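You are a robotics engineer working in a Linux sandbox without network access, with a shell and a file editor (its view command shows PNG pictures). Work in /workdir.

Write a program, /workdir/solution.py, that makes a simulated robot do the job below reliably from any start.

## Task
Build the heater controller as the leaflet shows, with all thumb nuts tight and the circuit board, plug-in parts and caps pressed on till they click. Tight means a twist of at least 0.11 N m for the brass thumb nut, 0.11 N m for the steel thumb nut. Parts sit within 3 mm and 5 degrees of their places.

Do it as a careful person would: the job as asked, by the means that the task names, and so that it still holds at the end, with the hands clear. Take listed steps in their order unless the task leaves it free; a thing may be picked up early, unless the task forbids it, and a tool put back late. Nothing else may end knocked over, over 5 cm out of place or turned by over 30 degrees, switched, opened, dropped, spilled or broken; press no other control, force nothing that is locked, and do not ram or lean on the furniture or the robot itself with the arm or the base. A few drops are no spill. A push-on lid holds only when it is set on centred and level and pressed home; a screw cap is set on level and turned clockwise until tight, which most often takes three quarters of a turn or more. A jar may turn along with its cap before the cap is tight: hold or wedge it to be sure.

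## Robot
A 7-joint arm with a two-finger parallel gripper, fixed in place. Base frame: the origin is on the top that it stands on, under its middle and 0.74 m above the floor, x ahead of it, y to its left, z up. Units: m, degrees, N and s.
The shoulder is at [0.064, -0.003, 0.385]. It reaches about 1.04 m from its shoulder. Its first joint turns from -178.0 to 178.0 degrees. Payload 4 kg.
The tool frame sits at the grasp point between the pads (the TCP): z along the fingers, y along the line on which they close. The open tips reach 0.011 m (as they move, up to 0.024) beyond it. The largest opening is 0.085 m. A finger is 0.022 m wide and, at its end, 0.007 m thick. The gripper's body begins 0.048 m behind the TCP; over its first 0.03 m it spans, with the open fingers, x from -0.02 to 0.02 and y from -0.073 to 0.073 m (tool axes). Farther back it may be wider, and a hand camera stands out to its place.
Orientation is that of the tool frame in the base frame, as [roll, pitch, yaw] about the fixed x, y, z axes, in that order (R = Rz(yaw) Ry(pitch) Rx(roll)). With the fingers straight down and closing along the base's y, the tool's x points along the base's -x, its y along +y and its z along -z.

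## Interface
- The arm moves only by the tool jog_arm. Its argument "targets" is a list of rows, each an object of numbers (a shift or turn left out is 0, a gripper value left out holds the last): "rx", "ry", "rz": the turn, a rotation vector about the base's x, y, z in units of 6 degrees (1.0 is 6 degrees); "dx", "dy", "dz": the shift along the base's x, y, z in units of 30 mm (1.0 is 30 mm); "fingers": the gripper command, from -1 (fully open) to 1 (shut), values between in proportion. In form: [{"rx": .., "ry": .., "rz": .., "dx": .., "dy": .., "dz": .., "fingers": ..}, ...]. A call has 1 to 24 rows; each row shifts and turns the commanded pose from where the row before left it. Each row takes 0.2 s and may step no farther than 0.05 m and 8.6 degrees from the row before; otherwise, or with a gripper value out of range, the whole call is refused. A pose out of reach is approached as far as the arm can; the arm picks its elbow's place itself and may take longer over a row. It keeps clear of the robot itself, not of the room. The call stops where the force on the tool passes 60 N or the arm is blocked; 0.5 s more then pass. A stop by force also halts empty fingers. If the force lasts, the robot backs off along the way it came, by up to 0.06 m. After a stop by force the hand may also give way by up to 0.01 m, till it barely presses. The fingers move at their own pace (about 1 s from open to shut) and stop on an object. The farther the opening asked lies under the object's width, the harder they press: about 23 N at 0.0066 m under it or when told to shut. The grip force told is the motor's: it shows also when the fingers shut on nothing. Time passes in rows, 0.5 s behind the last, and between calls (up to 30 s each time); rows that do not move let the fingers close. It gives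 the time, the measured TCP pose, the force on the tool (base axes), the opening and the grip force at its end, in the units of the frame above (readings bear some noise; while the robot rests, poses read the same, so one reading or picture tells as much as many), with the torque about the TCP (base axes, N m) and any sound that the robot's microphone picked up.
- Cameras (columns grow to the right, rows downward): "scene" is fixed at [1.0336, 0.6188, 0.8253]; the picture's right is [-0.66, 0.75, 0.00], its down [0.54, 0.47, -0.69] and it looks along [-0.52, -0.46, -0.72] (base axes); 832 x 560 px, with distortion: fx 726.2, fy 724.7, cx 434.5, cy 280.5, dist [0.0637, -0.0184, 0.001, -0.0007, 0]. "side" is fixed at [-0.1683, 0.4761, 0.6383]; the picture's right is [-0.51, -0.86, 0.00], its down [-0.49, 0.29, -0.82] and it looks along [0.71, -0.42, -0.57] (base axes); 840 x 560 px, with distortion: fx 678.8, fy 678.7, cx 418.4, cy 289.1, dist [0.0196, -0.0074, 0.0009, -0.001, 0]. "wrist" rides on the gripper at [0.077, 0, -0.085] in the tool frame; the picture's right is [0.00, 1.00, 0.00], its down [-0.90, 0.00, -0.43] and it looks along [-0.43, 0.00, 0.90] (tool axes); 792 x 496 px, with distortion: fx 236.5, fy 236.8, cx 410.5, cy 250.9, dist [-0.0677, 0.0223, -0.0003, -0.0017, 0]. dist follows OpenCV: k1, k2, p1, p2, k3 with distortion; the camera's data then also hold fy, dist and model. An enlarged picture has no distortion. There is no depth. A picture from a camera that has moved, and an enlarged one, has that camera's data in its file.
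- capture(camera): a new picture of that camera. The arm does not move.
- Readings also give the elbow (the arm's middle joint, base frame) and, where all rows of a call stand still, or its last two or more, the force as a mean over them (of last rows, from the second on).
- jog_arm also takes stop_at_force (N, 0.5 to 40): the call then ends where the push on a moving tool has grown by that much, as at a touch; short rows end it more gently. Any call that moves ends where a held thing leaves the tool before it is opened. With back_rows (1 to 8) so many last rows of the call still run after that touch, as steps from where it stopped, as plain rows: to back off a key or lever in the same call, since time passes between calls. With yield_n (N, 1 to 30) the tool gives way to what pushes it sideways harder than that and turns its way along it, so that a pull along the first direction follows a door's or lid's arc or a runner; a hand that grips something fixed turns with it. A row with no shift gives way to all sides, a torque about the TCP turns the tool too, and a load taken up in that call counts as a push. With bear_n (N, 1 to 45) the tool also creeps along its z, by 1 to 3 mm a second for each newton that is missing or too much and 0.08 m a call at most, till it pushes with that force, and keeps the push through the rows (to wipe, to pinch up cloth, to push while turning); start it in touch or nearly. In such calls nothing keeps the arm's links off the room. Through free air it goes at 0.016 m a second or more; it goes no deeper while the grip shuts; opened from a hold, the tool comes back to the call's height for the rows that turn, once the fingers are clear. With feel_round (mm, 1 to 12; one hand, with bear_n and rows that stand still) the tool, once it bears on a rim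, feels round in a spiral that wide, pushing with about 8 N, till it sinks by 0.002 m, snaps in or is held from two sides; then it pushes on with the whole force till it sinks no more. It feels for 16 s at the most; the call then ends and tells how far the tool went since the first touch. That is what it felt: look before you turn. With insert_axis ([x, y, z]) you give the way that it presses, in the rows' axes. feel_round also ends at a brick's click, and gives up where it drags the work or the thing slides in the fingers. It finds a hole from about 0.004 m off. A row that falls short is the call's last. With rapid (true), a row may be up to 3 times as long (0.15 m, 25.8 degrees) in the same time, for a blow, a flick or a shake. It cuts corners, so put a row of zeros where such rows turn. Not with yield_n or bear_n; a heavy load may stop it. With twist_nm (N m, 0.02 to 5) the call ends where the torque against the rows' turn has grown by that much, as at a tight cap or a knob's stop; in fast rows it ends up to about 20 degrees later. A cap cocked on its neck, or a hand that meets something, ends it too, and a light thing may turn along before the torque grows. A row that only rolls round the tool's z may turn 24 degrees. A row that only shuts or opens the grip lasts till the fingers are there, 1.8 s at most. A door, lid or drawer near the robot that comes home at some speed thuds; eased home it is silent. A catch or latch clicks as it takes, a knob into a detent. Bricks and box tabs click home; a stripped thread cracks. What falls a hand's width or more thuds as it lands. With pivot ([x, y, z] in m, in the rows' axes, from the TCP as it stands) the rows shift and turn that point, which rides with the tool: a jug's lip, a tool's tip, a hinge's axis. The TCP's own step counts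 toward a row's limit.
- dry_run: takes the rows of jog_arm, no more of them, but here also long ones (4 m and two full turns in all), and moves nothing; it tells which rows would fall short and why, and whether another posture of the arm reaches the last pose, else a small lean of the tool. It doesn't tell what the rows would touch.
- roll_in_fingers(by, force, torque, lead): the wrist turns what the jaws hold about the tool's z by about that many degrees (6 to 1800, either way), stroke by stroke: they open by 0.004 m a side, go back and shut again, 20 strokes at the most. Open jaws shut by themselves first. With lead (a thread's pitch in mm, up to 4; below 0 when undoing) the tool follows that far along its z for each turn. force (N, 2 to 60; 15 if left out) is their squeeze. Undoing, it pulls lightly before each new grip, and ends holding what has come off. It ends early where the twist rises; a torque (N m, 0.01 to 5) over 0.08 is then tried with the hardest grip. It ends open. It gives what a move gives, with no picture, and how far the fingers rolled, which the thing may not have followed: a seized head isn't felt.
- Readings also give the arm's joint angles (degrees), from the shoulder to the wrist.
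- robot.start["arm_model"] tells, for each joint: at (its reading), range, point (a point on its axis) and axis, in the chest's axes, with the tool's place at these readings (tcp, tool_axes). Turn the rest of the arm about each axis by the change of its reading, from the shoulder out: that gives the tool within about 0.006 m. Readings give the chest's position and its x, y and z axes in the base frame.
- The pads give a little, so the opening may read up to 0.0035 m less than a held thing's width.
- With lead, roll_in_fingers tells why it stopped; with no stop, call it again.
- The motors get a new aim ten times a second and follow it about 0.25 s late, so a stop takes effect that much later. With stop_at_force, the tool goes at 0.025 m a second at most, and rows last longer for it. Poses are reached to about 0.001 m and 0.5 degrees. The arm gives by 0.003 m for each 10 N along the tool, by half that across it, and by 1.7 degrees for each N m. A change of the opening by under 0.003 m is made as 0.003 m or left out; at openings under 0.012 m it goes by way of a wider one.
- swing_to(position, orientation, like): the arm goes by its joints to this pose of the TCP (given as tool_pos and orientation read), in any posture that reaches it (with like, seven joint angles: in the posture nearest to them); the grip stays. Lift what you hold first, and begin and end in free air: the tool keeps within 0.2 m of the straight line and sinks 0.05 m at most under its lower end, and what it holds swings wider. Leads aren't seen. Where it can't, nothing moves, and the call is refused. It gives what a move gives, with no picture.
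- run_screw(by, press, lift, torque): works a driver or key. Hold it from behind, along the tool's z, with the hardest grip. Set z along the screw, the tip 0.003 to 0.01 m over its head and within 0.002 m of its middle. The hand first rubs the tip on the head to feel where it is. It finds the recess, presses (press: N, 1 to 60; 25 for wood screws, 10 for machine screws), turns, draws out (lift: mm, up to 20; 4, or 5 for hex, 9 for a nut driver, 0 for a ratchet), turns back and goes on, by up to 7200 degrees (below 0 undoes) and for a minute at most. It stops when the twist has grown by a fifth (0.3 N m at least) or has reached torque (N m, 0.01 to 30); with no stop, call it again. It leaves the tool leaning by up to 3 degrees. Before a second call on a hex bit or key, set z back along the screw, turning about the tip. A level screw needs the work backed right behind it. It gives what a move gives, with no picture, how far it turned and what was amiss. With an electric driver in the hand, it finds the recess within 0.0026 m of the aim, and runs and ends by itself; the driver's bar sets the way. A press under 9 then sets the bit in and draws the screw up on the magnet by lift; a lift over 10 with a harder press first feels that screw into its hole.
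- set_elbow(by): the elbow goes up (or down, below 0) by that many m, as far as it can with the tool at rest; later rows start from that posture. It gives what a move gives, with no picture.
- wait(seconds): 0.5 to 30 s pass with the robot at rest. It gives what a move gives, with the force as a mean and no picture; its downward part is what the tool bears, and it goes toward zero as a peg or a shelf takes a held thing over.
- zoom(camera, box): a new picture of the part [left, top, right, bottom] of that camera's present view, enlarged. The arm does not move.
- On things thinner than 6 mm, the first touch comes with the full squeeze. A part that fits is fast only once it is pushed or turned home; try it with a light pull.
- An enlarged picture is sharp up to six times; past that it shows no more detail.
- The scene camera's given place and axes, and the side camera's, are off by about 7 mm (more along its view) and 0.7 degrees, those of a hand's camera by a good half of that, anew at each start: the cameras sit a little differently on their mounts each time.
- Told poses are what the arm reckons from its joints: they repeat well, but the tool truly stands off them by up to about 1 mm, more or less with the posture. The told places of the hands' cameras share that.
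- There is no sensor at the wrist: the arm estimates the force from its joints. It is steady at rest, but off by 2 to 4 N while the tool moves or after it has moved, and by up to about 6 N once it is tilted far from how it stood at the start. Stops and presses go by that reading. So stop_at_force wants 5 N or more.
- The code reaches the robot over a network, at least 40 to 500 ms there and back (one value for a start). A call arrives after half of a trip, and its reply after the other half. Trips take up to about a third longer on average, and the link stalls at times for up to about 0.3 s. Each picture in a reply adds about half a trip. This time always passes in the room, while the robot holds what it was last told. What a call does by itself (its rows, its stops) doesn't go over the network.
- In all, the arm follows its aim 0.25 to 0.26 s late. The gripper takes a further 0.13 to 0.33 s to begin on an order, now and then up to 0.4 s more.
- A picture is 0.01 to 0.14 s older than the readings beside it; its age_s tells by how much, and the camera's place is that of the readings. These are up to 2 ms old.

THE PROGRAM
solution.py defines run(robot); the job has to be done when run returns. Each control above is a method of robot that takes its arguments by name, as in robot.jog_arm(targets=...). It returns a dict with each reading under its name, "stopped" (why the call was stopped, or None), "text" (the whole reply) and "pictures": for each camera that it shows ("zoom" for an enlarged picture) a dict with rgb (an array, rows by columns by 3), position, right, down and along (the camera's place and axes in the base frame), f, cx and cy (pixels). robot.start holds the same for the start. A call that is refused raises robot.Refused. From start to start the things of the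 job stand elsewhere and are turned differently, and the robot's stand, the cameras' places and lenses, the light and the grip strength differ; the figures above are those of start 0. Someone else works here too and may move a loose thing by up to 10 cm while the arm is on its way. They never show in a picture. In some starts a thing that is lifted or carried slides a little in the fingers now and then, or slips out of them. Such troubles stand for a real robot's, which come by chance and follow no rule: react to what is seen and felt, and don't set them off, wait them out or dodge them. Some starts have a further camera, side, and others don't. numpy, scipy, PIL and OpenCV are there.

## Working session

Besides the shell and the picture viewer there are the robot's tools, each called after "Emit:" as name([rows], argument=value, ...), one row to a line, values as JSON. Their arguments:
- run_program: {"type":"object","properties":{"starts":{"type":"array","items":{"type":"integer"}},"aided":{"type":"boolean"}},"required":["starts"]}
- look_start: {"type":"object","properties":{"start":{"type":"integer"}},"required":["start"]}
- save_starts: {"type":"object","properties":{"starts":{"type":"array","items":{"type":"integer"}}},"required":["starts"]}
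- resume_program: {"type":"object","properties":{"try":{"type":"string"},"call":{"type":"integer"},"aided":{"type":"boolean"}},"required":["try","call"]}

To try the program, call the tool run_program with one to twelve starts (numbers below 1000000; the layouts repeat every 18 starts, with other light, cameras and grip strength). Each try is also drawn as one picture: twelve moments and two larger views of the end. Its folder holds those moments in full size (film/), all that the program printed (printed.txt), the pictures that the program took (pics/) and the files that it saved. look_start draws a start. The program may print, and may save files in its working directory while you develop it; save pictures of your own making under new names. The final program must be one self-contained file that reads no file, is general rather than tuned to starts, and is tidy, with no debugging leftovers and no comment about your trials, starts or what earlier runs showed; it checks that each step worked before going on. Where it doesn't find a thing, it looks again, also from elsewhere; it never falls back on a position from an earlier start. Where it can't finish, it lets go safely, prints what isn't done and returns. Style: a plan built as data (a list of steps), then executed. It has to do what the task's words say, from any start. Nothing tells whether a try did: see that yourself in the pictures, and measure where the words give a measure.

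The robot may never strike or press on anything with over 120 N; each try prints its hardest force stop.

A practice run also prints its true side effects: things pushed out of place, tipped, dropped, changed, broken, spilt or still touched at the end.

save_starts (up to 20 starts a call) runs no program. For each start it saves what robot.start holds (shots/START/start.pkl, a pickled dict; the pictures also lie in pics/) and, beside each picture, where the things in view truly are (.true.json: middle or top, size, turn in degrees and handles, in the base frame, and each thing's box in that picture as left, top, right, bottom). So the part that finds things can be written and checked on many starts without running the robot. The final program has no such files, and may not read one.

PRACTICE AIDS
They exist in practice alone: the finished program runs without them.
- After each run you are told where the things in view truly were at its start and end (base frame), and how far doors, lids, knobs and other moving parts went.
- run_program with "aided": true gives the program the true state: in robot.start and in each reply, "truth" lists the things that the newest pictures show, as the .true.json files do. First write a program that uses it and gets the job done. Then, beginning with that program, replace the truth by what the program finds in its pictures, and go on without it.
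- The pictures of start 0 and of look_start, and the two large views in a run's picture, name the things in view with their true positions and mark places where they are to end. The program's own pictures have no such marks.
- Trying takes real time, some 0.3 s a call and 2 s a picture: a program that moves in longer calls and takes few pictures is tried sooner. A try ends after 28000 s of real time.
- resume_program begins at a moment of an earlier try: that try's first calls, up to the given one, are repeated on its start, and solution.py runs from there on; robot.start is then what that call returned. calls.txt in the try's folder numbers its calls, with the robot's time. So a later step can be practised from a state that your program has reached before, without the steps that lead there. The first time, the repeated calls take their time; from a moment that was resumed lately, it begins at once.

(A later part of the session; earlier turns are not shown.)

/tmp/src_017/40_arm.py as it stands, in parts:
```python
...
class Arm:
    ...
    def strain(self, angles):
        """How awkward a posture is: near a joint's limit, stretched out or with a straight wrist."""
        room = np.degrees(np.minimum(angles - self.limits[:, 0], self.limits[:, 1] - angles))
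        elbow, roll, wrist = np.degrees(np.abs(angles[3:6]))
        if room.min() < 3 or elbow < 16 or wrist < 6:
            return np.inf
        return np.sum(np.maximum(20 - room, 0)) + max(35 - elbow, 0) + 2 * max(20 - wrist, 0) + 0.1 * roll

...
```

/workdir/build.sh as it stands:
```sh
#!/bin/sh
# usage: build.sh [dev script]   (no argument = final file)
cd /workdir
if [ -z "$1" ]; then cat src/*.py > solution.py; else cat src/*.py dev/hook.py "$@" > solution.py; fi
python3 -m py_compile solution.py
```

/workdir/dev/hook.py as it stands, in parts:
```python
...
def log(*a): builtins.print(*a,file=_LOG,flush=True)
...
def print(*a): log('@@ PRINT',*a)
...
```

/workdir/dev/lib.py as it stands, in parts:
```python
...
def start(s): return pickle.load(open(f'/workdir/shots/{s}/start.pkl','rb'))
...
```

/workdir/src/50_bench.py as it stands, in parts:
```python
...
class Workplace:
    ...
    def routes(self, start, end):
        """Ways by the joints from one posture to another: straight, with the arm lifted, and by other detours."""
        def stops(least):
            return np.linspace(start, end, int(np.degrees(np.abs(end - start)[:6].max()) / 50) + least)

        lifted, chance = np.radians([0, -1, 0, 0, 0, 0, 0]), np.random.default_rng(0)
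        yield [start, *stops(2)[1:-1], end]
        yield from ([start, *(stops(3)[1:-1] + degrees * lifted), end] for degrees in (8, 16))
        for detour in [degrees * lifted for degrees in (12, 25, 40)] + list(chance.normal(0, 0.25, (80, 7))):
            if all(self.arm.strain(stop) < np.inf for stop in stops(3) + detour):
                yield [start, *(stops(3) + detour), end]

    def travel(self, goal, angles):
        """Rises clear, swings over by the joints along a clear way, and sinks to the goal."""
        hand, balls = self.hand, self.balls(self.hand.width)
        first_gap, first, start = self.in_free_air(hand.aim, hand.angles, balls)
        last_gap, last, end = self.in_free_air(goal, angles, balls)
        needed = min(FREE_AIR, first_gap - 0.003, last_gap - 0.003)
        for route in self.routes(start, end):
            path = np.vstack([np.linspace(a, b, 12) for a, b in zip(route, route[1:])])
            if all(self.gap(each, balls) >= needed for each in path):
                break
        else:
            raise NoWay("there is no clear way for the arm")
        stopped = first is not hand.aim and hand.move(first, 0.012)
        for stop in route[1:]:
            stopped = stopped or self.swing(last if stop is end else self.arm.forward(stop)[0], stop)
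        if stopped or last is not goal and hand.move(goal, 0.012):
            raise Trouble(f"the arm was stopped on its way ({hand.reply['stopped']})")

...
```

```bash
cd /workdir; cat dev/hook.py; cat dev/x_none.py dev/x_some.py dev/x_drop.py; cat dev/sum.sh; ls runs | tail -30; ls shots | head -50
```

```text
# ======== DEV HOOKS
import warnings; warnings.simplefilter('ignore')
import sys, builtins, pickle, time as _time, traceback
_LOG=open('log.txt','w'); _T0=_time.time(); VIEWS=[]
def log(*a): builtins.print(*a,file=_LOG,flush=True)
def fmt(p): return f"[{p[0,3]*1e3:.2f} {p[1,3]*1e3:.2f} {p[2,3]*1e3:.2f} | {' '.join('%.2f'%x for x in Rotation.from_matrix(p[:3,:3]).as_euler('xyz',degrees=True))}]"
def fd(e): return f"[{' '.join('%.2f'%x for x in e[:3]*1e3)} | {' '.join('%.2f'%x for x in np.degrees(e[3:]))}]"
NC=[0]; WP=[None]
STATE=None
class Spy:
    def __init__(s,r):
        s._r=r; s.start=r.start; s.Refused=r.Refused
        if STATE:
            s.start=dict(STATE['start'],**{k:v for k,v in r.start.items() if k!='pictures'}); NC[0]=STATE['call']
            for q in s.start['pictures'].values(): q['rgb']=np.zeros(q['rgb'],np.uint8)
    def __getattr__(s,n):
        def f(**k):
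            try: r=getattr(s._r,n)(**k)
            except s._r.Refused as e:
                NC[0]+=1; log(f'#{NC[0]} {n} REFUSED {e} {k}'); raise
            NC[0]+=1
            if n in('zoom','capture'):
                p=dict(list(r['pictures'].values())[0]); p.update(tool=WP[0].hand.tool,width=WP[0].hand.width,mount=WP[0].hand.mount if WP[0] else None,outlook=WP[0].hand.outlooks.get(k['camera']))
                log(f'#{NC[0]} {n} {k["camera"]}')
                if SAVE:
                    q=dict(p); q['rgb']=None; pickle.dump(q,open(f'v{NC[0]:04d}.pkl','wb'))
                return r
            a={x:y for x,y in k.items() if x not in('targets','position','orientation','like')}
            if 'targets' in k:
                t=k['targets']; a['n']=len(t); a['d']=[round(sum(x.get(c,0) for x in t)*30,2) for c in('dx','dy','dz')]
                if 'fingers' in t[-1]: a['w']=round((1-t[-1]['fingers'])*42.5,1)
            if 'like' in k: a['err']=round(float(np.abs(np.array(k['like'])-r['joint angles']).max()),1)
            T=frame(r['tool_pos'],Rotation.from_euler('xyz',r['orientation'],degrees=True).as_matrix())
            if WP[0] is not None and WP[0].bench.pose is not None: T=inverse(WP[0].bench.pose)@T
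            std=('clock','tool_pos','orientation','ft_force','mean force','moment','width','gripper_force','joint angles','elbow','stopped','text','pictures','truth','chest position','chest axes',"joints allow a turn about the tool's z of")
            ex={x:y for x,y in r.items() if x not in std and not x.startswith('stopped')}
            log(f"#{NC[0]} t={r['clock']:.0f}/{_time.time()-_T0:.0f} {n} {a} -> [{' '.join('%.1f'%x for x in T[:3,3]*1e3)}] F={r['ft_force']} w={r['width']*1e3:.1f} g={r['gripper_force']} {(r['stopped'] or '').replace('the force on the tool changed by as much as was asked','TOUCH').split('; the commanded')[0]} {ex or ''}"+(f" M={r['moment']}" if n=='roll_in_fingers' or 'twist_nm' in k else ''))
            if TEXT: log('   '+r['text'].replace('\n',' ; '))
            return r
        return f
SAVE=True; TEXT=False
_refine=refine
def refine(views,body,sigma,others,miss):
    p0=body.pose; r=_refine(views,body,sigma,others,miss)
    if sys._getframe(1).f_code.co_name not in('best_fit','find_panels','see_held','<listcomp>','check'):
        log(f'   fit[{sys._getframe(1).f_code.co_name}] {getattr(body,"name","body")} {r:.2f} moved {fd(difference(body.pose,p0))} at {fmt(body.pose if body.held else inverse(WP[0].bench.pose)@body.pose)}')
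    return r
def traced(cls,name,show=None):
    f=getattr(cls,name)
    def g(self,*a,**k):
        t=_time.time(); who=next((x.name for x in a if isinstance(x,Part)),'')
        try: r=f(self,*a,**k)
        except Exception as e: log(f'== {name} {who} RAISED {type(e).__name__} {e}'); raise
        log(f'== {name} {who} {_time.time()-t:.0f}s',show(self,r,*a) if show else ''); return r
    setattr(cls,name,g)
def pp(p): return 'None' if p.pose is None else fmt(p.pose if p.held else inverse(WP[0].bench.pose)@p.pose)
traced(Workplace,'inspect',lambda s,r,p:f'{r} {pp(p)} lean {lean(p.pose):.0f}')
traced(Workplace,'survey',lambda s,r:''.join(f'\n     {p.name} {pp(p)}' for p in s.parts))
traced(Planner,'best_grasp',lambda s,r,*a:f'cost {r[0]:.1f}'+(f' tilt {r[1].tilt:.0f} w {r[1].width*1e3:.1f} open {r[2].opening*1e3:.1f} gcost {r[1].cost:.1f} {fmt(r[1].pose)}' if r[1] else ''))
def save_state(w,tag):
    pickle.dump(dict(chassis=w.chassis.pose,bench=w.bench.pose,mount=w.hand.mount,outlooks=w.hand.outlooks,gains=w.gains,feet=[(f.shape.solids,f.shape.edges,f.pose) for f in w.fixtures[5:]],parts=[(p.pose,p.held,p.seated,p.score) for p in w.parts],start={k:(v if k!='pictures' else {n:dict(q,rgb=q['rgb'].shape) for n,q in v.items()}) for k,v in w.hand.robot.start.items()}),open(f's{NC[0]:04d}.pkl','wb'))
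    log('#### STATE',NC[0],tag)
def load_state(w,d):
    w.anchor(d.get('bench',d['chassis'])); w.chassis.pose=d['chassis']; w.hand.mount=d['mount']; w.hand.outlooks=d['outlooks']; w.gains=d['gains']
    for so,ed,p in d['feet']: sh=Shape(3); sh.solids,sh.edges=so,ed; w.fixtures.append(Body(sh,p))
    for p,q in zip(w.parts,d['parts']): p.pose,p.held,p.seated,p.score=q


def tr_step():
    f=Fitter.fit_part
    def g(self,part,step):
        save_state(self.place,'begin '+part.name); t=_time.time()
        r=f(self,part,step); log('@@ DONE' if r else '@@ FAILED',part.name,pp(part),f'{_time.time()-t:.0f}s'); return r
    Fitter.fit_part=g
    rc=Fitter.recover
    def rr(self,part,*a):
        log('@@ TROUBLE',part.name,sys.exc_info()[1]); return rc(self,part,*a)
    Fitter.recover=rr
tr_step()
_sc=sight_chassis
def sight_chassis(views,ch,reach):
    r=_sc(views,ch,reach)
    if reach>0.03: log(f'== fixed camera {r[0]:.2f}',fd(difference(r[1],ch.pose)))
    return r
traced(Fitter,'set_down'); traced(Fitter,'take'); traced(Fitter,'align',lambda s,r,p,st,rc,a:'seat '+fmt(inverse(WP[0].bench.pose)@a.place)+' tool_z_at_seat %.1f'%((inverse(WP[0].bench.pose)@a.place@s.grasp.pose)[2,3]*1e3)); traced(Fitter,'check',lambda s,r,p,*a:f'{r} {p.score:.2f} '+fmt(inverse(WP[0].chassis.pose)@p.pose)); traced(Fitter,'see_held',lambda s,r,p,*a:f'{p.score:.2f} '+fmt(p.pose))
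def print(*a): log('@@ PRINT',*a)
_Workplace=Workplace
def Workplace(robot,names):
    w=_Workplace(Spy(robot),names); WP[0]=w
    if STATE:
        load_state(w,STATE); w.find_chassis=w.calibrate=w.survey=lambda:None
    return w
_run=run
def run(robot):
    try: _run(robot)
    except Exception: log('@@ CRASH',traceback.format_exc()); builtins.print('CRASH')
    builtins.print('seated',sum(p.seated for p in WP[0].parts),'troubles',sum('@@ TROUBLE' in l for l in open('log.txt')))

_R=run
def run(robot):
    f=Fitter.fit_part
    Fitter.fit_part=lambda self,part,step: (f(self,part,step) or True) if any(k in part.name for k in ONLY) else True
    _R(robot)
ATTEMPTS=3

# drop experiment: let go of parts on their way and photograph them
def run(robot):
    try: _drop(robot)
    except Exception: log('@@ CRASH',traceback.format_exc()); builtins.print('CRASH')
def _drop(robot):
    place=Workplace(robot,[s.part for s in PLAN]); fitter=Fitter(place); hand=place.hand
    rng=np.random.default_rng(int(abs(robot.start['pictures']['scene']['cx'])*1000))
    place.find_chassis(); place.calibrate(); place.survey()
    for step,part in zip(PLAN,place.parts):
        if not any(k in part.name for k in ONLY): continue
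        try:
            save_state(place,'before '+part.name)
            place.locate(part); aims=list(fitter.planner.aims(part,step,step.seats(place.chassis)))
            _,grasp,access=fitter.planner.best_grasp(part,part.pose,*aims[0]); fitter.take(part,grasp,access)
            if rng.random()<0.5: hand.rise(rng.uniform(0.02,0.09),0.005)
            else:
                fitter.lift(part); acc=fitter.first_access(part,aims)[1]
                goal=shift(z=0.09)@acc.place@grasp.pose; s=rng.uniform(0.1,0.9)
                stop=hand.angles+s*(place.arm.refine(goal,acc.angles)-hand.angles); place.travel(place.arm.forward(stop)[0],stop)
            rel=hand.tool@part.pose; hand.grip(hand.width+0.006); hand.grip(0)
            log('@@ DROP',part.name,fmt(inverse(place.bench.pose)@rel)); part.held=False; part.pose=rel
            save_state(place,'dropped '+part.name)
            spot=np.r_[part.middle[:2],place.level]; part.pose=None; hand.rise(0.06); hand.grip(OPEN)
            for k in (0,3):
                with suppress(NoWay):
                    place.travel(*place.viewpoint(spot,0.26,np.roll(place.outward(spot),-k),bias=20)); hand.look(spot[None],0.085)
            r=hand.robot._r.start
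        except Trouble as t: log('@@ TROUBLE',t); fitter.recover(part)
#!/bin/bash
# sum.sh RUNNO : troubles and failures of each start of a run
for d in runs/$1_*; do echo "-- $d: $(grep -c '@@ DONE' $d/log.txt) done, $(grep -o '^#[0-9]* t=[0-9/]*' $d/log.txt | tail -1)"; awk '/^#[0-9]/{n=$1} /@@ (TROUBLE|FAILED|CRASH)/{print "  " n, substr($0,4,150)} /^(Traceback|[A-Za-z]*Error)/{print "  " substr($0,1,200)}' $d/log.txt; done
013_start4
013_start5
013_start6
014_start6
015_start1
015_start14
016_start0
016_start11
016_start15
016_start2
016_start3
016_start4
016_start5
016_start6
017_start1
017_start10
017_start12
017_start13
017_start14
017_start16
017_start17
017_start7
017_start8
017_start9
018_start0
018_start1
018_start10
018_start12
018_start16
018_start9
0
1
10
11
12
13
14
15
16
17
2
3
4
5
6
7
8
9
```

Emit:
save_starts(starts=[18,19,20,21,22,23,24,29,33])

```text
shots/18: start.pkl, pics/000_scene.true.json, pics/000_wrist.true.json, pics/000_side.true.json
shots/19: start.pkl, pics/000_scene.true.json, pics/000_wrist.true.json, pics/000_side.true.json
shots/20: start.pkl, pics/000_scene.true.json, pics/000_wrist.true.json, pics/000_side.true.json
shots/21: start.pkl, pics/000_scene.true.json, pics/000_wrist.true.json, pics/000_side.true.json
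shots/22: start.pkl, pics/000_scene.true.json, pics/000_wrist.true.json, pics/000_side.true.json
shots/23: start.pkl, pics/000_scene.true.json, pics/000_wrist.true.json, pics/000_side.true.json
shots/24: start.pkl, pics/000_scene.true.json, pics/000_wrist.true.json, pics/000_side.true.json
shots/29: start.pkl, pics/000_scene.true.json, pics/000_wrist.true.json, pics/000_side.true.json
shots/33: start.pkl, pics/000_scene.true.json, pics/000_wrist.true.json, pics/000_side.true.json
```

```bash
cd /workdir; python3 - <<'E'
import re
p='src/50_bench.py'; s=open(p).read()
old=s[s.index("        lifted, chance = np.radians"):s.index("    def travel(self")]
new='''        lifted, chance = np.radians([0, -1, 0, 0, 0, 0, 0]), np.random.default_rng(0)
        yield [start, *stops(2)[1:-1], end]
        yield from ([start, *(stops(3)[1:-1] + degrees * lifted), end] for degrees in (8, 16))
        yield from ([start, *(stops(3) + degrees * lifted), end] for degrees in (12, 25, 40))
        for detour in chance.normal(0, 0.25, (80, 7)):
            if all(self.arm.strain(stop) < np.inf for stop in stops(3) + detour):
                yield [start, *(stops(3) + detour), end]

'''
s=s.replace(old,new); open(p,'w').write(s)
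E
cat > dev/x_noside.py <<'E'

_R0=run
def run(robot):
    if int(abs(robot.start['pictures']['scene']['position'][0])*1e4)%2==0:
        robot.start['pictures'].pop('side',None); log('@@ NO SIDE'); builtins.print('no side')
    _R0(robot)
E
python3 - <<'E'
import pickle
for s in (18,20,21,22,23,24,29,33):
    d=pickle.load(open(f'/workdir/shots/{s}/start.pkl','rb')); print(s,int(abs(d['pictures']['scene']['position'][0])*1e4)%2, d['pictures']['scene']['position'])
E
./build.sh dev/x_noside.py
```

```text
18 1 [1.1545 0.5413 0.7729]
20 0 [0.4842 0.5584 0.7462]
21 0 [-0.2068  0.43    0.6283]
22 1 [1.1573 0.5789 0.6468]
23 1 [-0.2095  0.665   1.0508]
24 1 [0.4063 0.5183 0.7529]
29 1 [0.7329 0.7775 0.8279]
33 0 [-0.0114  0.7955  0.7058]
```

Emit:
run_program(starts=[18,20,21,22,23,24,29,33])

```text
start 18: the program ran to its end; ended at 762 s after 344 calls; force stops 0; side effects: none; picture: runs/020_start18/film.png
truly, at the start (base frame, m): gold heat sink middle [0.882, 0.109, 0.017], turned -100.0 degrees; white relay middle [0.759, 0.179, 0.021], turned 172.0 degrees; silver socket panel middle [0.287, -0.051, 0.036], turned -180.0 degrees; black mains panel middle [0.287, -0.109, 0.036], turned -180.0 degrees; teal vent panel middle [0.307, 0.056, 0.036], turned -180.0 degrees; teal vent panel middle [0.267, 0.003, 0.036], turned -180.0 degrees; black controller lid middle [0.76, -0.045, 0.027], turned -180.0 degrees; brass thumb nut middle [0.398, -0.087, 0.017], turned -86.0 degrees; brass thumb nut middle [0.281, 0.201, 0.006], turned 33.0 degrees; green circuit board middle [0.322, 0.13, 0.024], turned -180.0 degrees; red fuse middle [0.393, -0.044, 0.018], turned -136.0 degrees; blue timer module middle [0.756, 0.107, 0.018], turned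 -72.0 degrees; yellow capacitor middle [0.509, 0.099, 0.018], turned -100.0 degrees; purple sensor module middle [0.394, 0.127, 0.018], turned -38.0 degrees; steel thumb nut middle [0.427, 0.17, 0.017], turned 115.0 degrees; steel thumb nut middle [0.352, 0.183, 0.017], turned 116.0 degrees
truly, at the end (base frame, m): gold heat sink middle [0.572, -0.011, 0.024], turned 0.0 degrees; white relay middle [0.75, 0.18, 0.021], turned 172.0 degrees; silver socket panel middle [0.287, -0.051, 0.036], turned 180.0 degrees; black mains panel middle [0.287, -0.111, 0.036], turned 180.0 degrees; teal vent panel middle [0.307, 0.056, 0.036], turned 180.0 degrees; teal vent panel middle [0.267, 0.003, 0.036], turned 180.0 degrees; black controller lid middle [0.76, -0.045, 0.027], turned 180.0 degrees; brass thumb nut middle [0.398, -0.087, 0.017], turned -86.0 degrees; brass thumb nut middle [0.281, 0.201, 0.006], turned 33.0 degrees; green circuit board middle [0.322, 0.13, 0.024], turned 180.0 degrees; red fuse middle [0.393, -0.044, 0.018], turned -136.0 degrees; blue timer module middle [0.756, 0.107, 0.018], turned -72.0 degrees; yellow capacitor middle [0.509, 0.099, 0.018], turned -100.0 degrees; purple sensor module middle [0.394, 0.127, 0.018], turned -38.0 degrees; steel thumb nut middle [0.427, 0.171, 0.017], turned 116.0 degrees; steel thumb nut middle [0.352, 0.183, 0.017], turned 115.0 degrees
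seated 1 troubles 8

start 20: the program ran to its end; ended at 2944 s after 1106 calls; force stops 0; side effects: none; picture: runs/020_start20/film.png
truly, at the start (base frame, m): gold heat sink middle [0.861, -0.349, 0.017], turned -64.0 degrees; white relay middle [0.805, -0.244, 0.021], turned -63.0 degrees; silver socket panel middle [0.343, -0.062, 0.036], turned 135.0 degrees; black mains panel middle [0.303, -0.103, 0.036], turned 135.0 degrees; teal vent panel middle [0.433, -0.001, 0.036], turned 135.0 degrees; teal vent panel middle [0.368, -0.01, 0.036], turned 135.0 degrees; black controller lid middle [0.682, -0.392, 0.027], turned 135.0 degrees; brass thumb nut middle [0.458, 0.153, 0.017], turned 99.0 degrees; brass thumb nut middle [0.317, 0.102, 0.006], turned -173.0 degrees; green circuit board middle [0.496, 0.041, 0.024], turned 135.0 degrees; red fuse middle [0.499, -0.044, 0.018], turned -24.0 degrees; blue timer module middle [0.526, -0.024, 0.018], turned 69.0 degrees; yellow capacitor middle [0.766, -0.16, 0.018], turned 7.0 degrees; purple sensor module middle [0.641, 0.0, 0.011], turned 23.0 degrees; steel thumb nut middle [0.244, -0.11, 0.017], turned -97.0 degrees; steel thumb nut middle [0.44, 0.2, 0.008], turned 144.0 degrees
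truly, at the end (base frame, m): gold heat sink middle [0.574, -0.234, 0.024], turned -45.0 degrees; white relay middle [0.575, -0.234, 0.04], turned 135.0 degrees; silver socket panel middle [0.584, -0.155, 0.043], turned 135.0 degrees; black mains panel middle [0.495, -0.243, 0.043], turned 135.0 degrees; teal vent panel middle [0.603, -0.263, 0.043], turned -135.0 degrees; teal vent panel middle [0.475, -0.136, 0.043], turned -135.0 degrees; black controller lid middle [0.539, -0.199, 0.076], turned 135.0 degrees; brass thumb nut middle [0.591, -0.218, 0.056], turned -13.0 degrees; brass thumb nut middle [0.558, -0.252, 0.056], turned 68.0 degrees; green circuit board middle [0.504, -0.192, 0.031], turned 135.0 degrees; red fuse middle [0.526, -0.215, 0.042], turned -45.0 degrees; blue timer module middle [0.511, -0.2, 0.042], turned 134.0 degrees; yellow capacitor middle [0.496, -0.185, 0.042], turned 136.0 degrees; purple sensor module middle [0.481, -0.17, 0.042], turned -44.0 degrees; steel thumb nut middle [0.434, -0.179, 0.076], turned -174.0 degrees; steel thumb nut middle [0.644, -0.22, 0.076], turned 1.0 degrees
no side
seated 18 troubles 1

start 21: the program ran to its end; ended at 1605 s after 563 calls; force stops 0; side effects: none; picture: runs/020_start21/film.png
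truly, at the start (base frame, m): gold heat sink middle [0.865, 0.164, 0.017], turned 61.0 degrees; white relay middle [0.767, 0.177, 0.021], turned -86.0 degrees; silver socket panel middle [0.287, -0.001, 0.036], turned -180.0 degrees; black mains panel middle [0.287, -0.059, 0.036], turned -180.0 degrees; teal vent panel middle [0.307, 0.106, 0.036], turned -180.0 degrees; teal vent panel middle [0.267, 0.053, 0.036], turned -180.0 degrees; black controller lid middle [0.76, 0.005, 0.027], turned -180.0 degrees; brass thumb nut middle [0.4, 0.124, 0.017], turned 37.0 degrees; brass thumb nut middle [0.256, 0.199, 0.017], turned -22.0 degrees; green circuit board middle [0.322, 0.18, 0.024], turned -180.0 degrees; red fuse middle [0.716, 0.231, 0.018], turned 35.0 degrees; blue timer module middle [0.761, 0.234, 0.018], turned 68.0 degrees; yellow capacitor middle [0.202, 0.256, 0.009], turned 113.0 degrees; purple sensor module middle [0.418, 0.254, 0.009], turned 102.0 degrees; steel thumb nut middle [0.264, -0.129, 0.017], turned 123.0 degrees; steel thumb nut middle [0.305, 0.253, 0.008], turned 176.0 degrees
truly, at the end (base frame, m): gold heat sink middle [0.573, 0.04, 0.024], turned -180.0 degrees; white relay middle [0.573, 0.04, 0.04], turned -180.0 degrees; silver socket panel middle [0.287, 0.001, 0.036], turned 180.0 degrees; black mains panel middle [0.287, -0.061, 0.036], turned 180.0 degrees; teal vent panel middle [0.307, 0.105, 0.036], turned 180.0 degrees; teal vent panel middle [0.267, 0.052, 0.036], turned 180.0 degrees; black controller lid middle [0.76, 0.005, 0.027], turned -180.0 degrees; brass thumb nut middle [0.572, 0.016, 0.056], turned -69.0 degrees; brass thumb nut middle [0.572, 0.064, 0.056], turned 79.0 degrees; green circuit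 board middle [0.492, 0.02, 0.031], turned -180.0 degrees; red fuse middle [0.524, 0.02, 0.042], turned 180.0 degrees; blue timer module middle [0.503, 0.02, 0.042], turned 0.0 degrees; yellow capacitor middle [0.482, 0.02, 0.042], turned 0.0 degrees; purple sensor module middle [0.418, 0.256, 0.007], turned 108.0 degrees; steel thumb nut middle [0.264, -0.129, 0.017], turned 123.0 degrees; steel thumb nut middle [0.305, 0.253, 0.008], turned 176.0 degrees
no side
seated 8 troubles 8

start 22: the program ran to its end; ended at 2621 s after 1199 calls; force stops 0; side effects: none; picture: runs/020_start22/film.png
truly, at the start (base frame, m): gold heat sink middle [0.848, 0.161, 0.017], turned -13.0 degrees; white relay middle [0.747, 0.165, 0.021], turned -180.0 degrees; silver socket panel middle [0.287, -0.001, 0.036], turned -180.0 degrees; black mains panel middle [0.287, -0.059, 0.036], turned -180.0 degrees; teal vent panel middle [0.307, 0.106, 0.036], turned -180.0 degrees; teal vent panel middle [0.267, 0.053, 0.036], turned -180.0 degrees; black controller lid middle [0.76, 0.005, 0.027], turned -180.0 degrees; brass thumb nut middle [0.145, 0.203, 0.008], turned 97.0 degrees; brass thumb nut middle [0.503, 0.257, 0.008], turned -176.0 degrees; green circuit board middle [0.322, 0.18, 0.024], turned -180.0 degrees; red fuse middle [0.592, 0.151, 0.018], turned 174.0 degrees; blue timer module middle [0.703, 0.142, 0.018], turned 8.0 degrees; yellow capacitor middle [0.719, 0.229, 0.018], turned -25.0 degrees; purple sensor module middle [0.451, 0.177, 0.018], turned -75.0 degrees; steel thumb nut middle [0.511, 0.135, 0.017], turned 137.0 degrees; steel thumb nut middle [0.397, 0.042, 0.017], turned 60.0 degrees
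truly, at the end (base frame, m): gold heat sink middle [0.573, 0.04, 0.024], turned 180.0 degrees; white relay middle [0.573, 0.04, 0.04], turned 180.0 degrees; silver socket panel middle [0.523, 0.102, 0.043], turned 180.0 degrees; black mains panel middle [0.522, -0.022, 0.043], turned 180.0 degrees; teal vent panel middle [0.613, 0.04, 0.043], turned -90.0 degrees; teal vent panel middle [0.433, 0.04, 0.043], turned 90.0 degrees; black controller lid middle [0.522, 0.04, 0.076], turned 180.0 degrees; brass thumb nut middle [0.573, 0.016, 0.056], turned 38.0 degrees; brass thumb nut middle [0.573, 0.064, 0.056], turned -32.0 degrees; green circuit board middle [0.493, 0.02, 0.031], turned -180.0 degrees; red fuse middle [0.524, 0.02, 0.042], turned 0.0 degrees; blue timer module middle [0.503, 0.02, 0.042], turned 0.0 degrees; yellow capacitor middle [0.482, 0.02, 0.042], turned 0.0 degrees; purple sensor module middle [0.461, 0.02, 0.042], turned 0.0 degrees; steel thumb nut middle [0.433, -0.019, 0.076], turned 77.0 degrees; steel thumb nut middle [0.612, 0.099, 0.076], turned -132.0 degrees
seated 18 troubles 4

start 23: the program ran to its end; ended at 2705 s after 1191 calls; force stops 0; side effects: none; picture: runs/020_start23/film.png
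truly, at the start (base frame, m): gold heat sink middle [0.864, 0.225, 0.017], turned -81.0 degrees; white relay middle [0.715, 0.224, 0.021], turned -86.0 degrees; silver socket panel middle [0.287, 0.099, 0.036], turned -180.0 degrees; black mains panel middle [0.287, 0.041, 0.036], turned -180.0 degrees; teal vent panel middle [0.307, 0.206, 0.036], turned -180.0 degrees; teal vent panel middle [0.267, 0.153, 0.036], turned -180.0 degrees; black controller lid middle [0.76, 0.105, 0.027], turned -180.0 degrees; brass thumb nut middle [0.175, 0.115, 0.017], turned 116.0 degrees; brass thumb nut middle [0.234, 0.239, 0.017], turned 138.0 degrees; green circuit board middle [0.322, 0.28, 0.024], turned -180.0 degrees; red fuse middle [0.814, 0.276, 0.018], turned 88.0 degrees; blue timer module middle [0.476, 0.306, 0.018], turned -154.0 degrees; yellow capacitor middle [0.259, 0.177, 0.018], turned -18.0 degrees; purple sensor module middle [0.351, 0.138, 0.018], turned 2.0 degrees; steel thumb nut middle [0.525, 0.326, 0.017], turned -116.0 degrees; steel thumb nut middle [0.404, 0.109, 0.017], turned 88.0 degrees
truly, at the end (base frame, m): gold heat sink middle [0.572, 0.14, 0.024], turned 0.0 degrees; white relay middle [0.573, 0.141, 0.04], turned 0.0 degrees; silver socket panel middle [0.523, 0.203, 0.043], turned -180.0 degrees; black mains panel middle [0.523, 0.078, 0.043], turned -180.0 degrees; teal vent panel middle [0.613, 0.14, 0.043], turned -90.0 degrees; teal vent panel middle [0.326, 0.115, 0.02], turned -160.0 degrees; black controller lid middle [0.76, 0.105, 0.027], turned 180.0 degrees; brass thumb nut middle [0.572, 0.164, 0.056], turned -82.0 degrees; brass thumb nut middle [0.572, 0.116, 0.056], turned -87.0 degrees; green circuit board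 middle [0.492, 0.12, 0.031], turned -180.0 degrees; red fuse middle [0.524, 0.12, 0.042], turned 0.0 degrees; blue timer module middle [0.503, 0.12, 0.042], turned 180.0 degrees; yellow capacitor middle [0.482, 0.12, 0.042], turned -180.0 degrees; purple sensor module middle [0.461, 0.12, 0.042], turned 0.0 degrees; steel thumb nut middle [0.525, 0.326, 0.017], turned -116.0 degrees; steel thumb nut middle [0.404, 0.109, 0.017], turned 88.0 degrees
seated 12 troubles 6

start 24: the program ran to its end; ended at 2391 s after 1055 calls; force stops 0; side effects: none; picture: runs/020_start24/film.png
truly, at the start (base frame, m): gold heat sink middle [0.86, -0.367, 0.017], turned 72.0 degrees; white relay middle [0.819, -0.239, 0.021], turned 111.0 degrees; silver socket panel middle [0.343, -0.062, 0.036], turned 135.0 degrees; black mains panel middle [0.303, -0.103, 0.036], turned 135.0 degrees; teal vent panel middle [0.433, -0.001, 0.036], turned 135.0 degrees; teal vent panel middle [0.368, -0.01, 0.036], turned 135.0 degrees; black controller lid middle [0.684, -0.389, 0.027], turned 132.0 degrees; brass thumb nut middle [0.462, 0.132, 0.017], turned 41.0 degrees; brass thumb nut middle [0.288, 0.069, 0.008], turned -133.0 degrees; green circuit board middle [0.496, 0.041, 0.024], turned 135.0 degrees; red fuse middle [0.726, -0.294, 0.018], turned -23.0 degrees; blue timer module middle [0.597, -0.097, 0.018], turned -144.0 degrees; yellow capacitor middle [0.697, -0.236, 0.018], turned -169.0 degrees; purple sensor module middle [0.771, -0.337, 0.018], turned -171.0 degrees; steel thumb nut middle [0.622, -0.131, 0.017], turned 113.0 degrees; steel thumb nut middle [0.425, -0.066, 0.017], turned 175.0 degrees
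truly, at the end (base frame, m): gold heat sink middle [0.576, -0.233, 0.024], turned 135.0 degrees; white relay middle [0.575, -0.234, 0.04], turned -45.0 degrees; silver socket panel middle [0.584, -0.154, 0.043], turned 135.0 degrees; black mains panel middle [0.496, -0.243, 0.043], turned 135.0 degrees; teal vent panel middle [0.604, -0.262, 0.043], turned -135.0 degrees; teal vent panel middle [0.476, -0.135, 0.043], turned -135.0 degrees; black controller lid middle [0.54, -0.199, 0.076], turned 135.0 degrees; brass thumb nut middle [0.592, -0.217, 0.056], turned -131.0 degrees; brass thumb nut middle [0.558, -0.251, 0.056], turned -65.0 degrees; green circuit board middle [0.504, -0.192, 0.031], turned 136.0 degrees; red fuse middle [0.527, -0.214, 0.042], turned -45.0 degrees; blue timer module middle [0.512, -0.199, 0.042], turned 136.0 degrees; yellow capacitor middle [0.497, -0.185, 0.042], turned -45.0 degrees; purple sensor module middle [0.482, -0.17, 0.042], turned -45.0 degrees; steel thumb nut middle [0.644, -0.219, 0.076], turned 1.0 degrees; steel thumb nut middle [0.435, -0.178, 0.076], turned 160.0 degrees
seated 18 troubles 0

start 29: the program ran to its end; ended at 2390 s after 1006 calls; force stops 0; side effects: none; picture: runs/020_start29/film.png
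truly, at the start (base frame, m): gold heat sink middle [0.547, -0.188, 0.015], turned -38.0 degrees; white relay middle [0.605, -0.089, 0.021], turned 68.0 degrees; silver socket panel middle [0.398, 0.413, 0.036], turned 90.0 degrees; black mains panel middle [0.341, 0.413, 0.036], turned 90.0 degrees; teal vent panel middle [0.506, 0.393, 0.036], turned 90.0 degrees; teal vent panel middle [0.453, 0.433, 0.036], turned 90.0 degrees; black controller lid middle [0.405, -0.06, 0.027], turned 90.0 degrees; brass thumb nut middle [0.652, 0.261, 0.008], turned -93.0 degrees; brass thumb nut middle [0.476, 0.521, 0.017], turned 17.0 degrees; green circuit board middle [0.58, 0.378, 0.024], turned 90.0 degrees; red fuse middle [0.654, 0.398, 0.009], turned 0.0 degrees; blue timer module middle [0.535, -0.029, 0.018], turned -142.0 degrees; yellow capacitor middle [0.637, 0.106, 0.018], turned 6.0 degrees; purple sensor module middle [0.543, 0.036, 0.018], turned -179.0 degrees; steel thumb nut middle [0.53, 0.247, 0.017], turned -178.0 degrees; steel thumb nut middle [0.282, 0.441, 0.017], turned 143.0 degrees
truly, at the end (base frame, m): gold heat sink middle [0.439, 0.128, 0.024], turned 90.0 degrees; white relay middle [0.439, 0.128, 0.04], turned 90.0 degrees; silver socket panel middle [0.502, 0.178, 0.043], turned 90.0 degrees; black mains panel middle [0.378, 0.178, 0.043], turned 90.0 degrees; teal vent panel middle [0.44, 0.268, 0.043], turned 0.0 degrees; teal vent panel middle [0.439, 0.088, 0.043], turned 0.0 degrees; black controller lid middle [0.439, 0.177, 0.076], turned 90.0 degrees; brass thumb nut middle [0.416, 0.128, 0.056], turned 17.0 degrees; brass thumb nut middle [0.464, 0.128, 0.056], turned -175.0 degrees; green circuit board middle [0.42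, 0.208, 0.031], turned 90.0 degrees; red fuse middle [0.42, 0.176, 0.042], turned 90.0 degrees; blue timer module middle [0.42, 0.197, 0.042], turned -90.0 degrees; yellow capacitor middle [0.42, 0.218, 0.042], turned 90.0 degrees; purple sensor module middle [0.42, 0.239, 0.042], turned 90.0 degrees; steel thumb nut middle [0.381, 0.267, 0.076], turned -83.0 degrees; steel thumb nut middle [0.498, 0.088, 0.076], turned 62.0 degrees
seated 18 troubles 2

start 33: the program ran to its end; ended at 2619 s after 1021 calls; force stops 0; side effects: none; picture: runs/020_start33/film.png
truly, at the start (base frame, m): gold heat sink middle [0.839, 0.299, 0.017], turned 49.0 degrees; white relay middle [0.621, 0.335, 0.021], turned 78.0 degrees; silver socket panel middle [0.287, 0.099, 0.036], turned -180.0 degrees; black mains panel middle [0.287, 0.041, 0.036], turned -180.0 degrees; teal vent panel middle [0.307, 0.206, 0.036], turned -180.0 degrees; teal vent panel middle [0.267, 0.153, 0.036], turned -180.0 degrees; black controller lid middle [0.76, 0.105, 0.027], turned -180.0 degrees; brass thumb nut middle [0.428, 0.235, 0.017], turned -21.0 degrees; brass thumb nut middle [0.174, 0.305, 0.017], turned 55.0 degrees; green circuit board middle [0.322, 0.28, 0.024], turned -180.0 degrees; red fuse middle [0.515, 0.044, 0.018], turned 161.0 degrees; blue timer module middle [0.744, 0.304, 0.018], turned -152.0 degrees; yellow capacitor middle [0.492, 0.248, 0.018], turned -91.0 degrees; purple sensor module middle [0.693, 0.323, 0.018], turned 106.0 degrees; steel thumb nut middle [0.178, 0.066, 0.017], turned -153.0 degrees; steel thumb nut middle [0.135, 0.171, 0.006], turned -130.0 degrees
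truly, at the end (base frame, m): gold heat sink middle [0.573, 0.14, 0.024], turned 0.0 degrees; white relay middle [0.573, 0.141, 0.04], turned 0.0 degrees; silver socket panel middle [0.522, 0.203, 0.043], turned -180.0 degrees; black mains panel middle [0.522, 0.078, 0.043], turned -180.0 degrees; teal vent panel middle [0.433, 0.141, 0.043], turned -90.0 degrees; teal vent panel middle [0.612, 0.141, 0.043], turned -90.0 degrees; black controller lid middle [0.523, 0.141, 0.076], turned -180.0 degrees; brass thumb nut middle [0.573, 0.116, 0.056], turned -8.0 degrees; brass thumb nut middle [0.573, 0.164, 0.056], turned -150.0 degrees; green circuit board middle [0.493, 0.12, 0.031], turned -180.0 degrees; red fuse middle [0.524, 0.12, 0.042], turned 0.0 degrees; blue timer module middle [0.503, 0.12, 0.042], turned 0.0 degrees; yellow capacitor middle [0.482, 0.12, 0.042], turned 0.0 degrees; purple sensor module middle [0.461, 0.12, 0.042], turned -180.0 degrees; steel thumb nut middle [0.434, 0.081, 0.076], turned 142.0 degrees; steel thumb nut middle [0.611, 0.199, 0.076], turned 150.0 degrees
no side
seated 18 troubles 1
```

```bash
cd /workdir; dev/sum.sh 020
```

```text
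-- runs/020_start18: 1 done, #344 t=762/557
  #137 TROUBLE heat sink the heat sink was not found
  #198 TROUBLE heat sink the heat sink was not gripped
  #310 TROUBLE relay the relay can't be made out in the fingers
  #315 TROUBLE relay the relay can't be made out in the fingers
  #320 TROUBLE relay the relay can't be made out in the fingers
  #325 TROUBLE relay the relay can't be made out in the fingers
  #330 TROUBLE relay the relay can't be made out in the fingers
  #335 TROUBLE relay the relay can't be made out in the fingers
  #336 FAILED relay [4.95 0.71 15.48 | -179.28 -5.49 0.58] 82s
-- runs/020_start20: 18 done, #1106 t=2944/1933
  #143 TROUBLE heat sink the heat sink was not found
-- runs/020_start21: 8 done, #563 t=1605/1068
  #88 TROUBLE relay the arm was stopped on its way (the held thing left the tool; the commanded pose is now the measured one)
  #188 TROUBLE brass nut the brass nut was not gripped
  #531 TROUBLE purple plug there is no way to take the purple plug
  #537 TROUBLE purple plug there is no way to take the purple plug
  #543 TROUBLE purple plug there is no way to take the purple plug
  #549 TROUBLE purple plug there is no way to take the purple plug
  #555 TROUBLE purple plug there is no way to take the purple plug
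  #561 TROUBLE purple plug there is no way to take the purple plug
  #562 FAILED purple plug [-108.34 227.15 -10.16 | 168.56 89.40 96.50] 67s
-- runs/020_start22: 18 done, #1199 t=2621/2038
  #51 TROUBLE heat sink the heat sink is no longer where it was
  #603 TROUBLE yellow plug the yellow plug has slipped out
  #670 TROUBLE purple plug the purple plug has slipped out
  #860 TROUBLE vent panel the vent panel has slipped out
-- runs/020_start23: 12 done, #1191 t=2705/1724
  #847 TROUBLE vent panel the arm was stopped on its way (the held thing left the tool; the commanded pose is now the measured one)
  #917 TROUBLE vent panel the vent panel was not found
  #981 TROUBLE vent panel the vent panel was not found
  #1048 TROUBLE vent panel the vent panel was not found
  #1126 TROUBLE vent panel the vent panel was not found
  #1189 TROUBLE vent panel the vent panel was not found
  #1190 FAILED vent panel None 322s
-- runs/020_start24: 18 done, #1055 t=2391/1834
-- runs/020_start29: 18 done, #1006 t=2390/1812
  #816 TROUBLE steel nut the steel nut is no longer where it was
  #965 TROUBLE orange cap the orange cap has slipped out
-- runs/020_start33: 18 done, #1021 t=2619/1894
  #848 TROUBLE steel nut the steel nut has slipped out
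```

```bash
cd /workdir; grep -n -A22 '== survey' runs/020_start18/log.txt | cut -c1-170 | head -40; grep -v '^#[0-9]* zoom' runs/020_start18/log.txt | awk '/#### STATE/{c++} c>=1' | grep -v 'jog_arm\|swing_to' | cut -c1-200 | head -90
```

```text
44:== survey  162s 
45-     heat sink [357.49 120.81 -7.02 | 12.72 3.15 79.41]
46-     relay [235.40 192.47 -9.05 | -2.19 -1.07 171.44]
47-     brass nut [-241.77 209.90 -17.30 | 12.50 -2.14 -0.10]
48-     brass nut [-125.45 -78.98 -5.28 | -0.30 3.61 -0.43]
49-     circuit board [-200.81 136.58 1.36 | -0.51 -1.42 0.56]
50-     red plug [-137.19 -43.34 3.70 | 90.94 0.44 133.57]
51-     blue plug [237.80 108.29 -0.19 | -156.35 87.10 -49.97]
52-     yellow plug [-14.06 96.12 0.88 | -106.07 83.70 -26.94]
53-     purple plug [-118.62 126.11 2.30 | 149.86 85.81 -70.18]
54-     silver panel [-236.14 -45.09 -6.83 | 3.20 0.70 0.49]
55-     black panel [-236.06 -101.58 -5.15 | -2.65 0.56 0.70]
56-     vent panel [-255.76 9.30 -6.81 | -1.41 1.02 1.20]
57-     vent panel [-215.10 63.27 -6.08 | -0.13 -1.30 0.73]
58-     lid [238.30 -32.82 1.33 | -0.26 -0.16 -0.06]
59-     steel nut [216.72 193.33 -12.01 | -177.05 84.59 -0.42]
60-     steel nut [-169.71 191.93 -6.27 | 4.35 -4.96 -0.67]
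61-     green cap [156.61 190.54 9.57 | -176.38 0.31 0.89]
62-     orange cap [-304.02 188.58 6.36 | 178.76 -1.91 -0.43]
63-#### STATE 41 begin heat sink
64-#42 t=100/204 jog_arm {'n': 1, 'd': [0, 0, 0], 'w': 85.0} -> [-282.7 -71.2 224.6] F=[2.9, 0.0, 0.2] w=85.1 g=0.0  
65-#43 t=103/205 swing_to {'err': 0.8} -> [-28.1 -97.3 200.4] F=[2.5, 1.0, -0.7] w=85.1 g=0.1  
66-#44 t=107/206 swing_to {'err': 1.9} -> [187.3 -21.6 145.9] F=[1.5, 1.3, 0.2] w=85.1 g=0.1  
#### STATE 41 begin heat sink
   fit[inspect] heat sink 0.67 moved [-1.20 1.15 0.51 | 1.12 1.33 0.48] at [356.27 121.94 -6.51 | 14.23 2.30 79.97]
== inspect heat sink 14s True [356.27 121.94 -6.51 | 14.23 2.30 79.97] lean 14
== best_grasp heat sink 1s cost inf
== best_grasp heat sink 1s cost 51.0 tilt 35 w 47.7 open 59.7 gcost 22.0 [-0.00 14.08 26.25 | 180.00 35.00 90.00]
   fit[take] body 0.94 moved [0.19 0.10 -0.20 | 0.09 -0.14 0.03] at [356.46 122.04 -6.71 | 14.11 2.18 80.00]
== take heat sink 6s 
== see_held heat sink 4s 0.50 [4.43 -0.24 26.30 | -145.16 0.19 89.91]
== see_held heat sink 3s 0.53 [4.32 -0.45 26.47 | -145.22 0.20 89.94]
== set_down heat sink 8s 
   fit[inspect] heat sink 0.61 moved [0.64 -1.36 -2.36 | -0.20 -0.04 -0.19] at [358.57 121.55 -6.56 | 13.53 2.16 79.88]
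== inspect heat sink 7s False [358.57 121.55 -6.56 | 13.53 2.16 79.88] lean 14
   fit[inspect] heat sink 0.74 moved [-0.97 1.56 0.45 | 0.85 1.27 0.52] at [359.08 121.96 -7.10 | 13.56 2.42 80.07]
== inspect heat sink 9s False [359.08 121.96 -7.10 | 13.56 2.42 80.07] lean 14
   fit[inspect] heat sink 0.39 moved [-0.31 0.91 -0.39 | 1.00 2.06 -0.81] at [354.82 122.87 -8.20 | 5.98 3.04 78.92]
== inspect heat sink 8s False [360.05 121.97 -16.27 | -0.56 1.90 80.12] lean 2
   fit[inspect] heat sink 0.15 moved [1.72 -0.42 1.55 | -2.83 -8.77 -1.01] at [328.89 160.21 -5.49 | 10.34 21.94 177.11]
== inspect heat sink 7s False [316.26 173.03 -2.32 | -0.48 10.31 90.78] lean 10
@@ PRINT Trouble: the heat sink was not found.
@@ TROUBLE heat sink the heat sink was not found
   fit[inspect] heat sink 0.80 moved [-0.84 1.50 0.10 | 0.79 1.12 0.48] at [358.93 122.02 -7.49 | 13.62 2.40 80.11]
== inspect heat sink 6s True [358.93 122.02 -7.49 | 13.62 2.40 80.11] lean 14
== best_grasp heat sink 1s cost inf
== best_grasp heat sink 1s cost 53.3 tilt 35 w 47.7 open 59.7 gcost 24.2 [-0.00 18.08 26.25 | 180.00 35.00 90.00]
   fit[take] body 0.94 moved [0.23 -0.21 0.13 | 0.22 -0.35 -0.13] at [359.16 121.82 -7.36 | 13.31 2.12 79.97]
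== take heat sink 7s 
== see_held heat sink 3s 0.50 [1.83 -0.19 28.74 | -145.24 0.15 89.99]
== see_held heat sink 3s 0.61 [3.73 -0.52 26.13 | -144.75 0.34 89.96]
== set_down heat sink 11s 
   fit[inspect] heat sink 0.54 moved [-0.42 -0.89 -3.17 | 0.51 0.25 -0.52] at [-64.89 154.42 -5.44 | 0.17 0.58 -69.79]
== inspect heat sink 5s True [-70.64 152.27 -5.54 | 0.03 -0.50 110.16] lean 0
== best_grasp heat sink 8s cost 26.5 tilt 5 w 47.7 open 59.7 gcost 22.6 [0.00 12.16 25.48 | 180.00 5.00 -90.00]
   fit[take] body 0.92 moved [0.23 0.29 -0.30 | -0.18 -0.30 0.08] at [-70.41 152.56 -5.85 | -0.19 -0.23 110.24]
== take heat sink RAISED Trouble the heat sink was not gripped
@@ PRINT Trouble: the heat sink was not gripped.
@@ TROUBLE heat sink the heat sink was not gripped
   fit[inspect] heat sink 0.20 moved [-1.96 -3.22 0.08 | 0.18 2.99 -0.37] at [-72.34 149.32 -5.76 | 2.57 -1.40 109.84]
== inspect heat sink 5s True [-70.43 140.97 -5.39 | -0.11 -0.62 110.88] lean 1
== best_grasp heat sink 6s cost 26.6 tilt 5 w 47.7 open 59.7 gcost 22.6 [0.00 12.16 25.48 | 180.00 5.00 -90.00]
   fit[take] body 0.93 moved [0.46 0.12 -0.33 | -0.21 -0.26 0.03] at [-69.97 141.10 -5.72 | -0.28 -0.33 110.91]
== take heat sink 6s 
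== see_held heat sink 3s 0.55 [17.04 0.01 19.54 | 176.15 0.05 -89.34]
== see_held heat sink 3s 0.60 [17.21 -0.10 19.31 | 176.36 0.12 -89.20]
== set_down heat sink 7s 
   fit[inspect] heat sink 0.89 moved [-3.59 -2.22 -5.51 | 0.13 -0.16 0.58] at [-73.02 139.15 -5.83 | -0.40 -0.36 111.33]
== inspect heat sink 4s True [-73.02 139.15 -5.83 | -0.40 -0.36 111.33] lean 1
== best_grasp heat sink 6s cost 26.7 tilt 5 w 47.7 open 59.7 gcost 22.6 [0.00 12.16 25.48 | 180.00 5.00 -90.00]
   fit[take] body 0.94 moved [0.08 0.18 -0.13 | -0.21 0.09 -0.01] at [-72.94 139.33 -5.96 | -0.24 -0.19 111.32]
== take heat sink 5s 
== see_held heat sink 4s 0.51 [17.22 -0.04 20.70 | 176.21 0.15 -89.54]
   fit[follow_chassis] body 0.82 moved [0.04 -0.01 -0.01 | 0.00 -0.00 0.03] at [0.04 -0.01 -0.01 | 0.00 -0.00 0.03]
   fit[sighted] body 0.78 moved [-0.06 1.17 0.48 | -0.01 0.03 0.01] at [-0.03 1.16 0.47 | -0.01 0.02 0.04]
== see_held heat sink 2s 0.73 [16.61 -0.50 20.52 | 175.36 0.48 -89.81]
   fit[sighted] body 0.74 moved [-0.15 1.07 0.53 | -0.01 0.05 -0.01] at [-0.12 1.05 0.53 | -0.01 0.04 0.02]
== see_held heat sink 2s 0.75 [16.65 -0.59 20.46 | 175.30 0.78 -89.82]
   fit[sighted] body 0.75 moved [-0.12 1.00 0.55 | -0.02 0.07 -0.01] at [-0.09 0.99 0.54 | -0.02 0.07 0.02]
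== see_held heat sink 2s 0.78 [16.61 -0.58 20.51 | 175.30 0.87 -89.85]
== align heat sink 16s seat [49.91 1.00 0.49 | -0.02 0.07 0.02] tool_z_at_seat 22.3
   fit[follow_chassis] body 0.75 moved [0.00 0.01 -0.00 | -0.00 -0.00 -0.00] at [0.04 0.00 -0.01 | 0.00 -0.00 0.03]
   fit[sighted] body 0.59 moved [-0.29 1.07 0.92 | -0.02 0.00 -0.07] at [-0.26 1.07 0.91 | -0.02 -0.00 -0.04]
== check heat sink 8s True 0.72 [50.10 -0.80 0.56 | -0.47 -0.74 0.02]
@@ DONE heat sink [50.14 -0.77 0.55 | -0.47 -0.75 0.05] 270s
#### STATE 266 begin relay
   fit[inspect] relay 0.85 moved [-0.70 -1.81 3.07 | -2.32 -0.44 0.06] at [234.72 190.66 -5.97 | 0.03 -0.27 171.47]
== inspect relay 7s True [234.72 190.66 -5.97 | 0.03 -0.27 171.47] lean 0
== best_grasp relay 1s cost 8.1 tilt 5 w 59.8 open 71.8 gcost 5.1 [1.63 -0.00 24.09 | 180.00 -5.00 180.00]
   fit[take] body 0.90 moved [0.14 0.73 -0.37 | -0.11 -0.00 -0.03] at [234.85 191.39 -6.34 | 0.15 -0.25 171.44]
== take relay 5s 
== see_held relay 3s 0.50 [3.59 -0.08 17.24 | -179.93 3.07 -179.72]
== see_held relay 4s 0.50 [4.46 0.35 16.55 | 179.52 1.83 -178.48]
== set_down relay 9s 
   fit[inspect] relay 0.15 moved [-1.95 0.62 -0.94 | 0.44 7.18 0.20] at [233.61 191.59 1.30 | 0.77 -6.71 171.30]
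== inspect relay 8s True [230.73 191.09 -5.95 | -0.04 0.38 -7.86] lean 0
== best_grasp relay 1s cost 8.1 tilt 5 w 59.8 open 71.8 gcost 5.1 [-1.63 0.00 24.09 | 180.00 -5.00 0.00]
   fit[take] body 0.91 moved [0.14 0.60 -0.42 | -0.15 0.03 -0.01] at [230.86 191.69 -6.37 | -0.20 0.39 -7.87]
== take relay 5s 
== see_held relay 3s 0.50 [2.90 -0.13 17.72 | 179.78 -3.51 0.46]
== see_held relay RAISED Trouble the relay can't be made out in the fingers
== set_down relay RAISED Trouble the relay can't be made out in the fingers
@@ PRINT Trouble: the relay can't be made out in the fingers.
@@ TROUBLE relay the relay can't be made out in the fingers
== see_held relay RAISED Trouble the relay can't be made out in the fingers
== set_down relay RAISED Trouble the relay can't be made out in the fingers
@@ PRINT Trouble: the relay can't be made out in the fingers.
@@ TROUBLE relay the relay can't be made out in the fingers
== see_held relay RAISED Trouble the relay can't be made out in the fingers
== set_down relay RAISED Trouble the relay can't be made out in the fingers
@@ PRINT Trouble: the relay can't be made out in the fingers.
@@ TROUBLE relay the relay can't be made out in the fingers
== see_held relay RAISED Trouble the relay can't be made out in the fingers
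```

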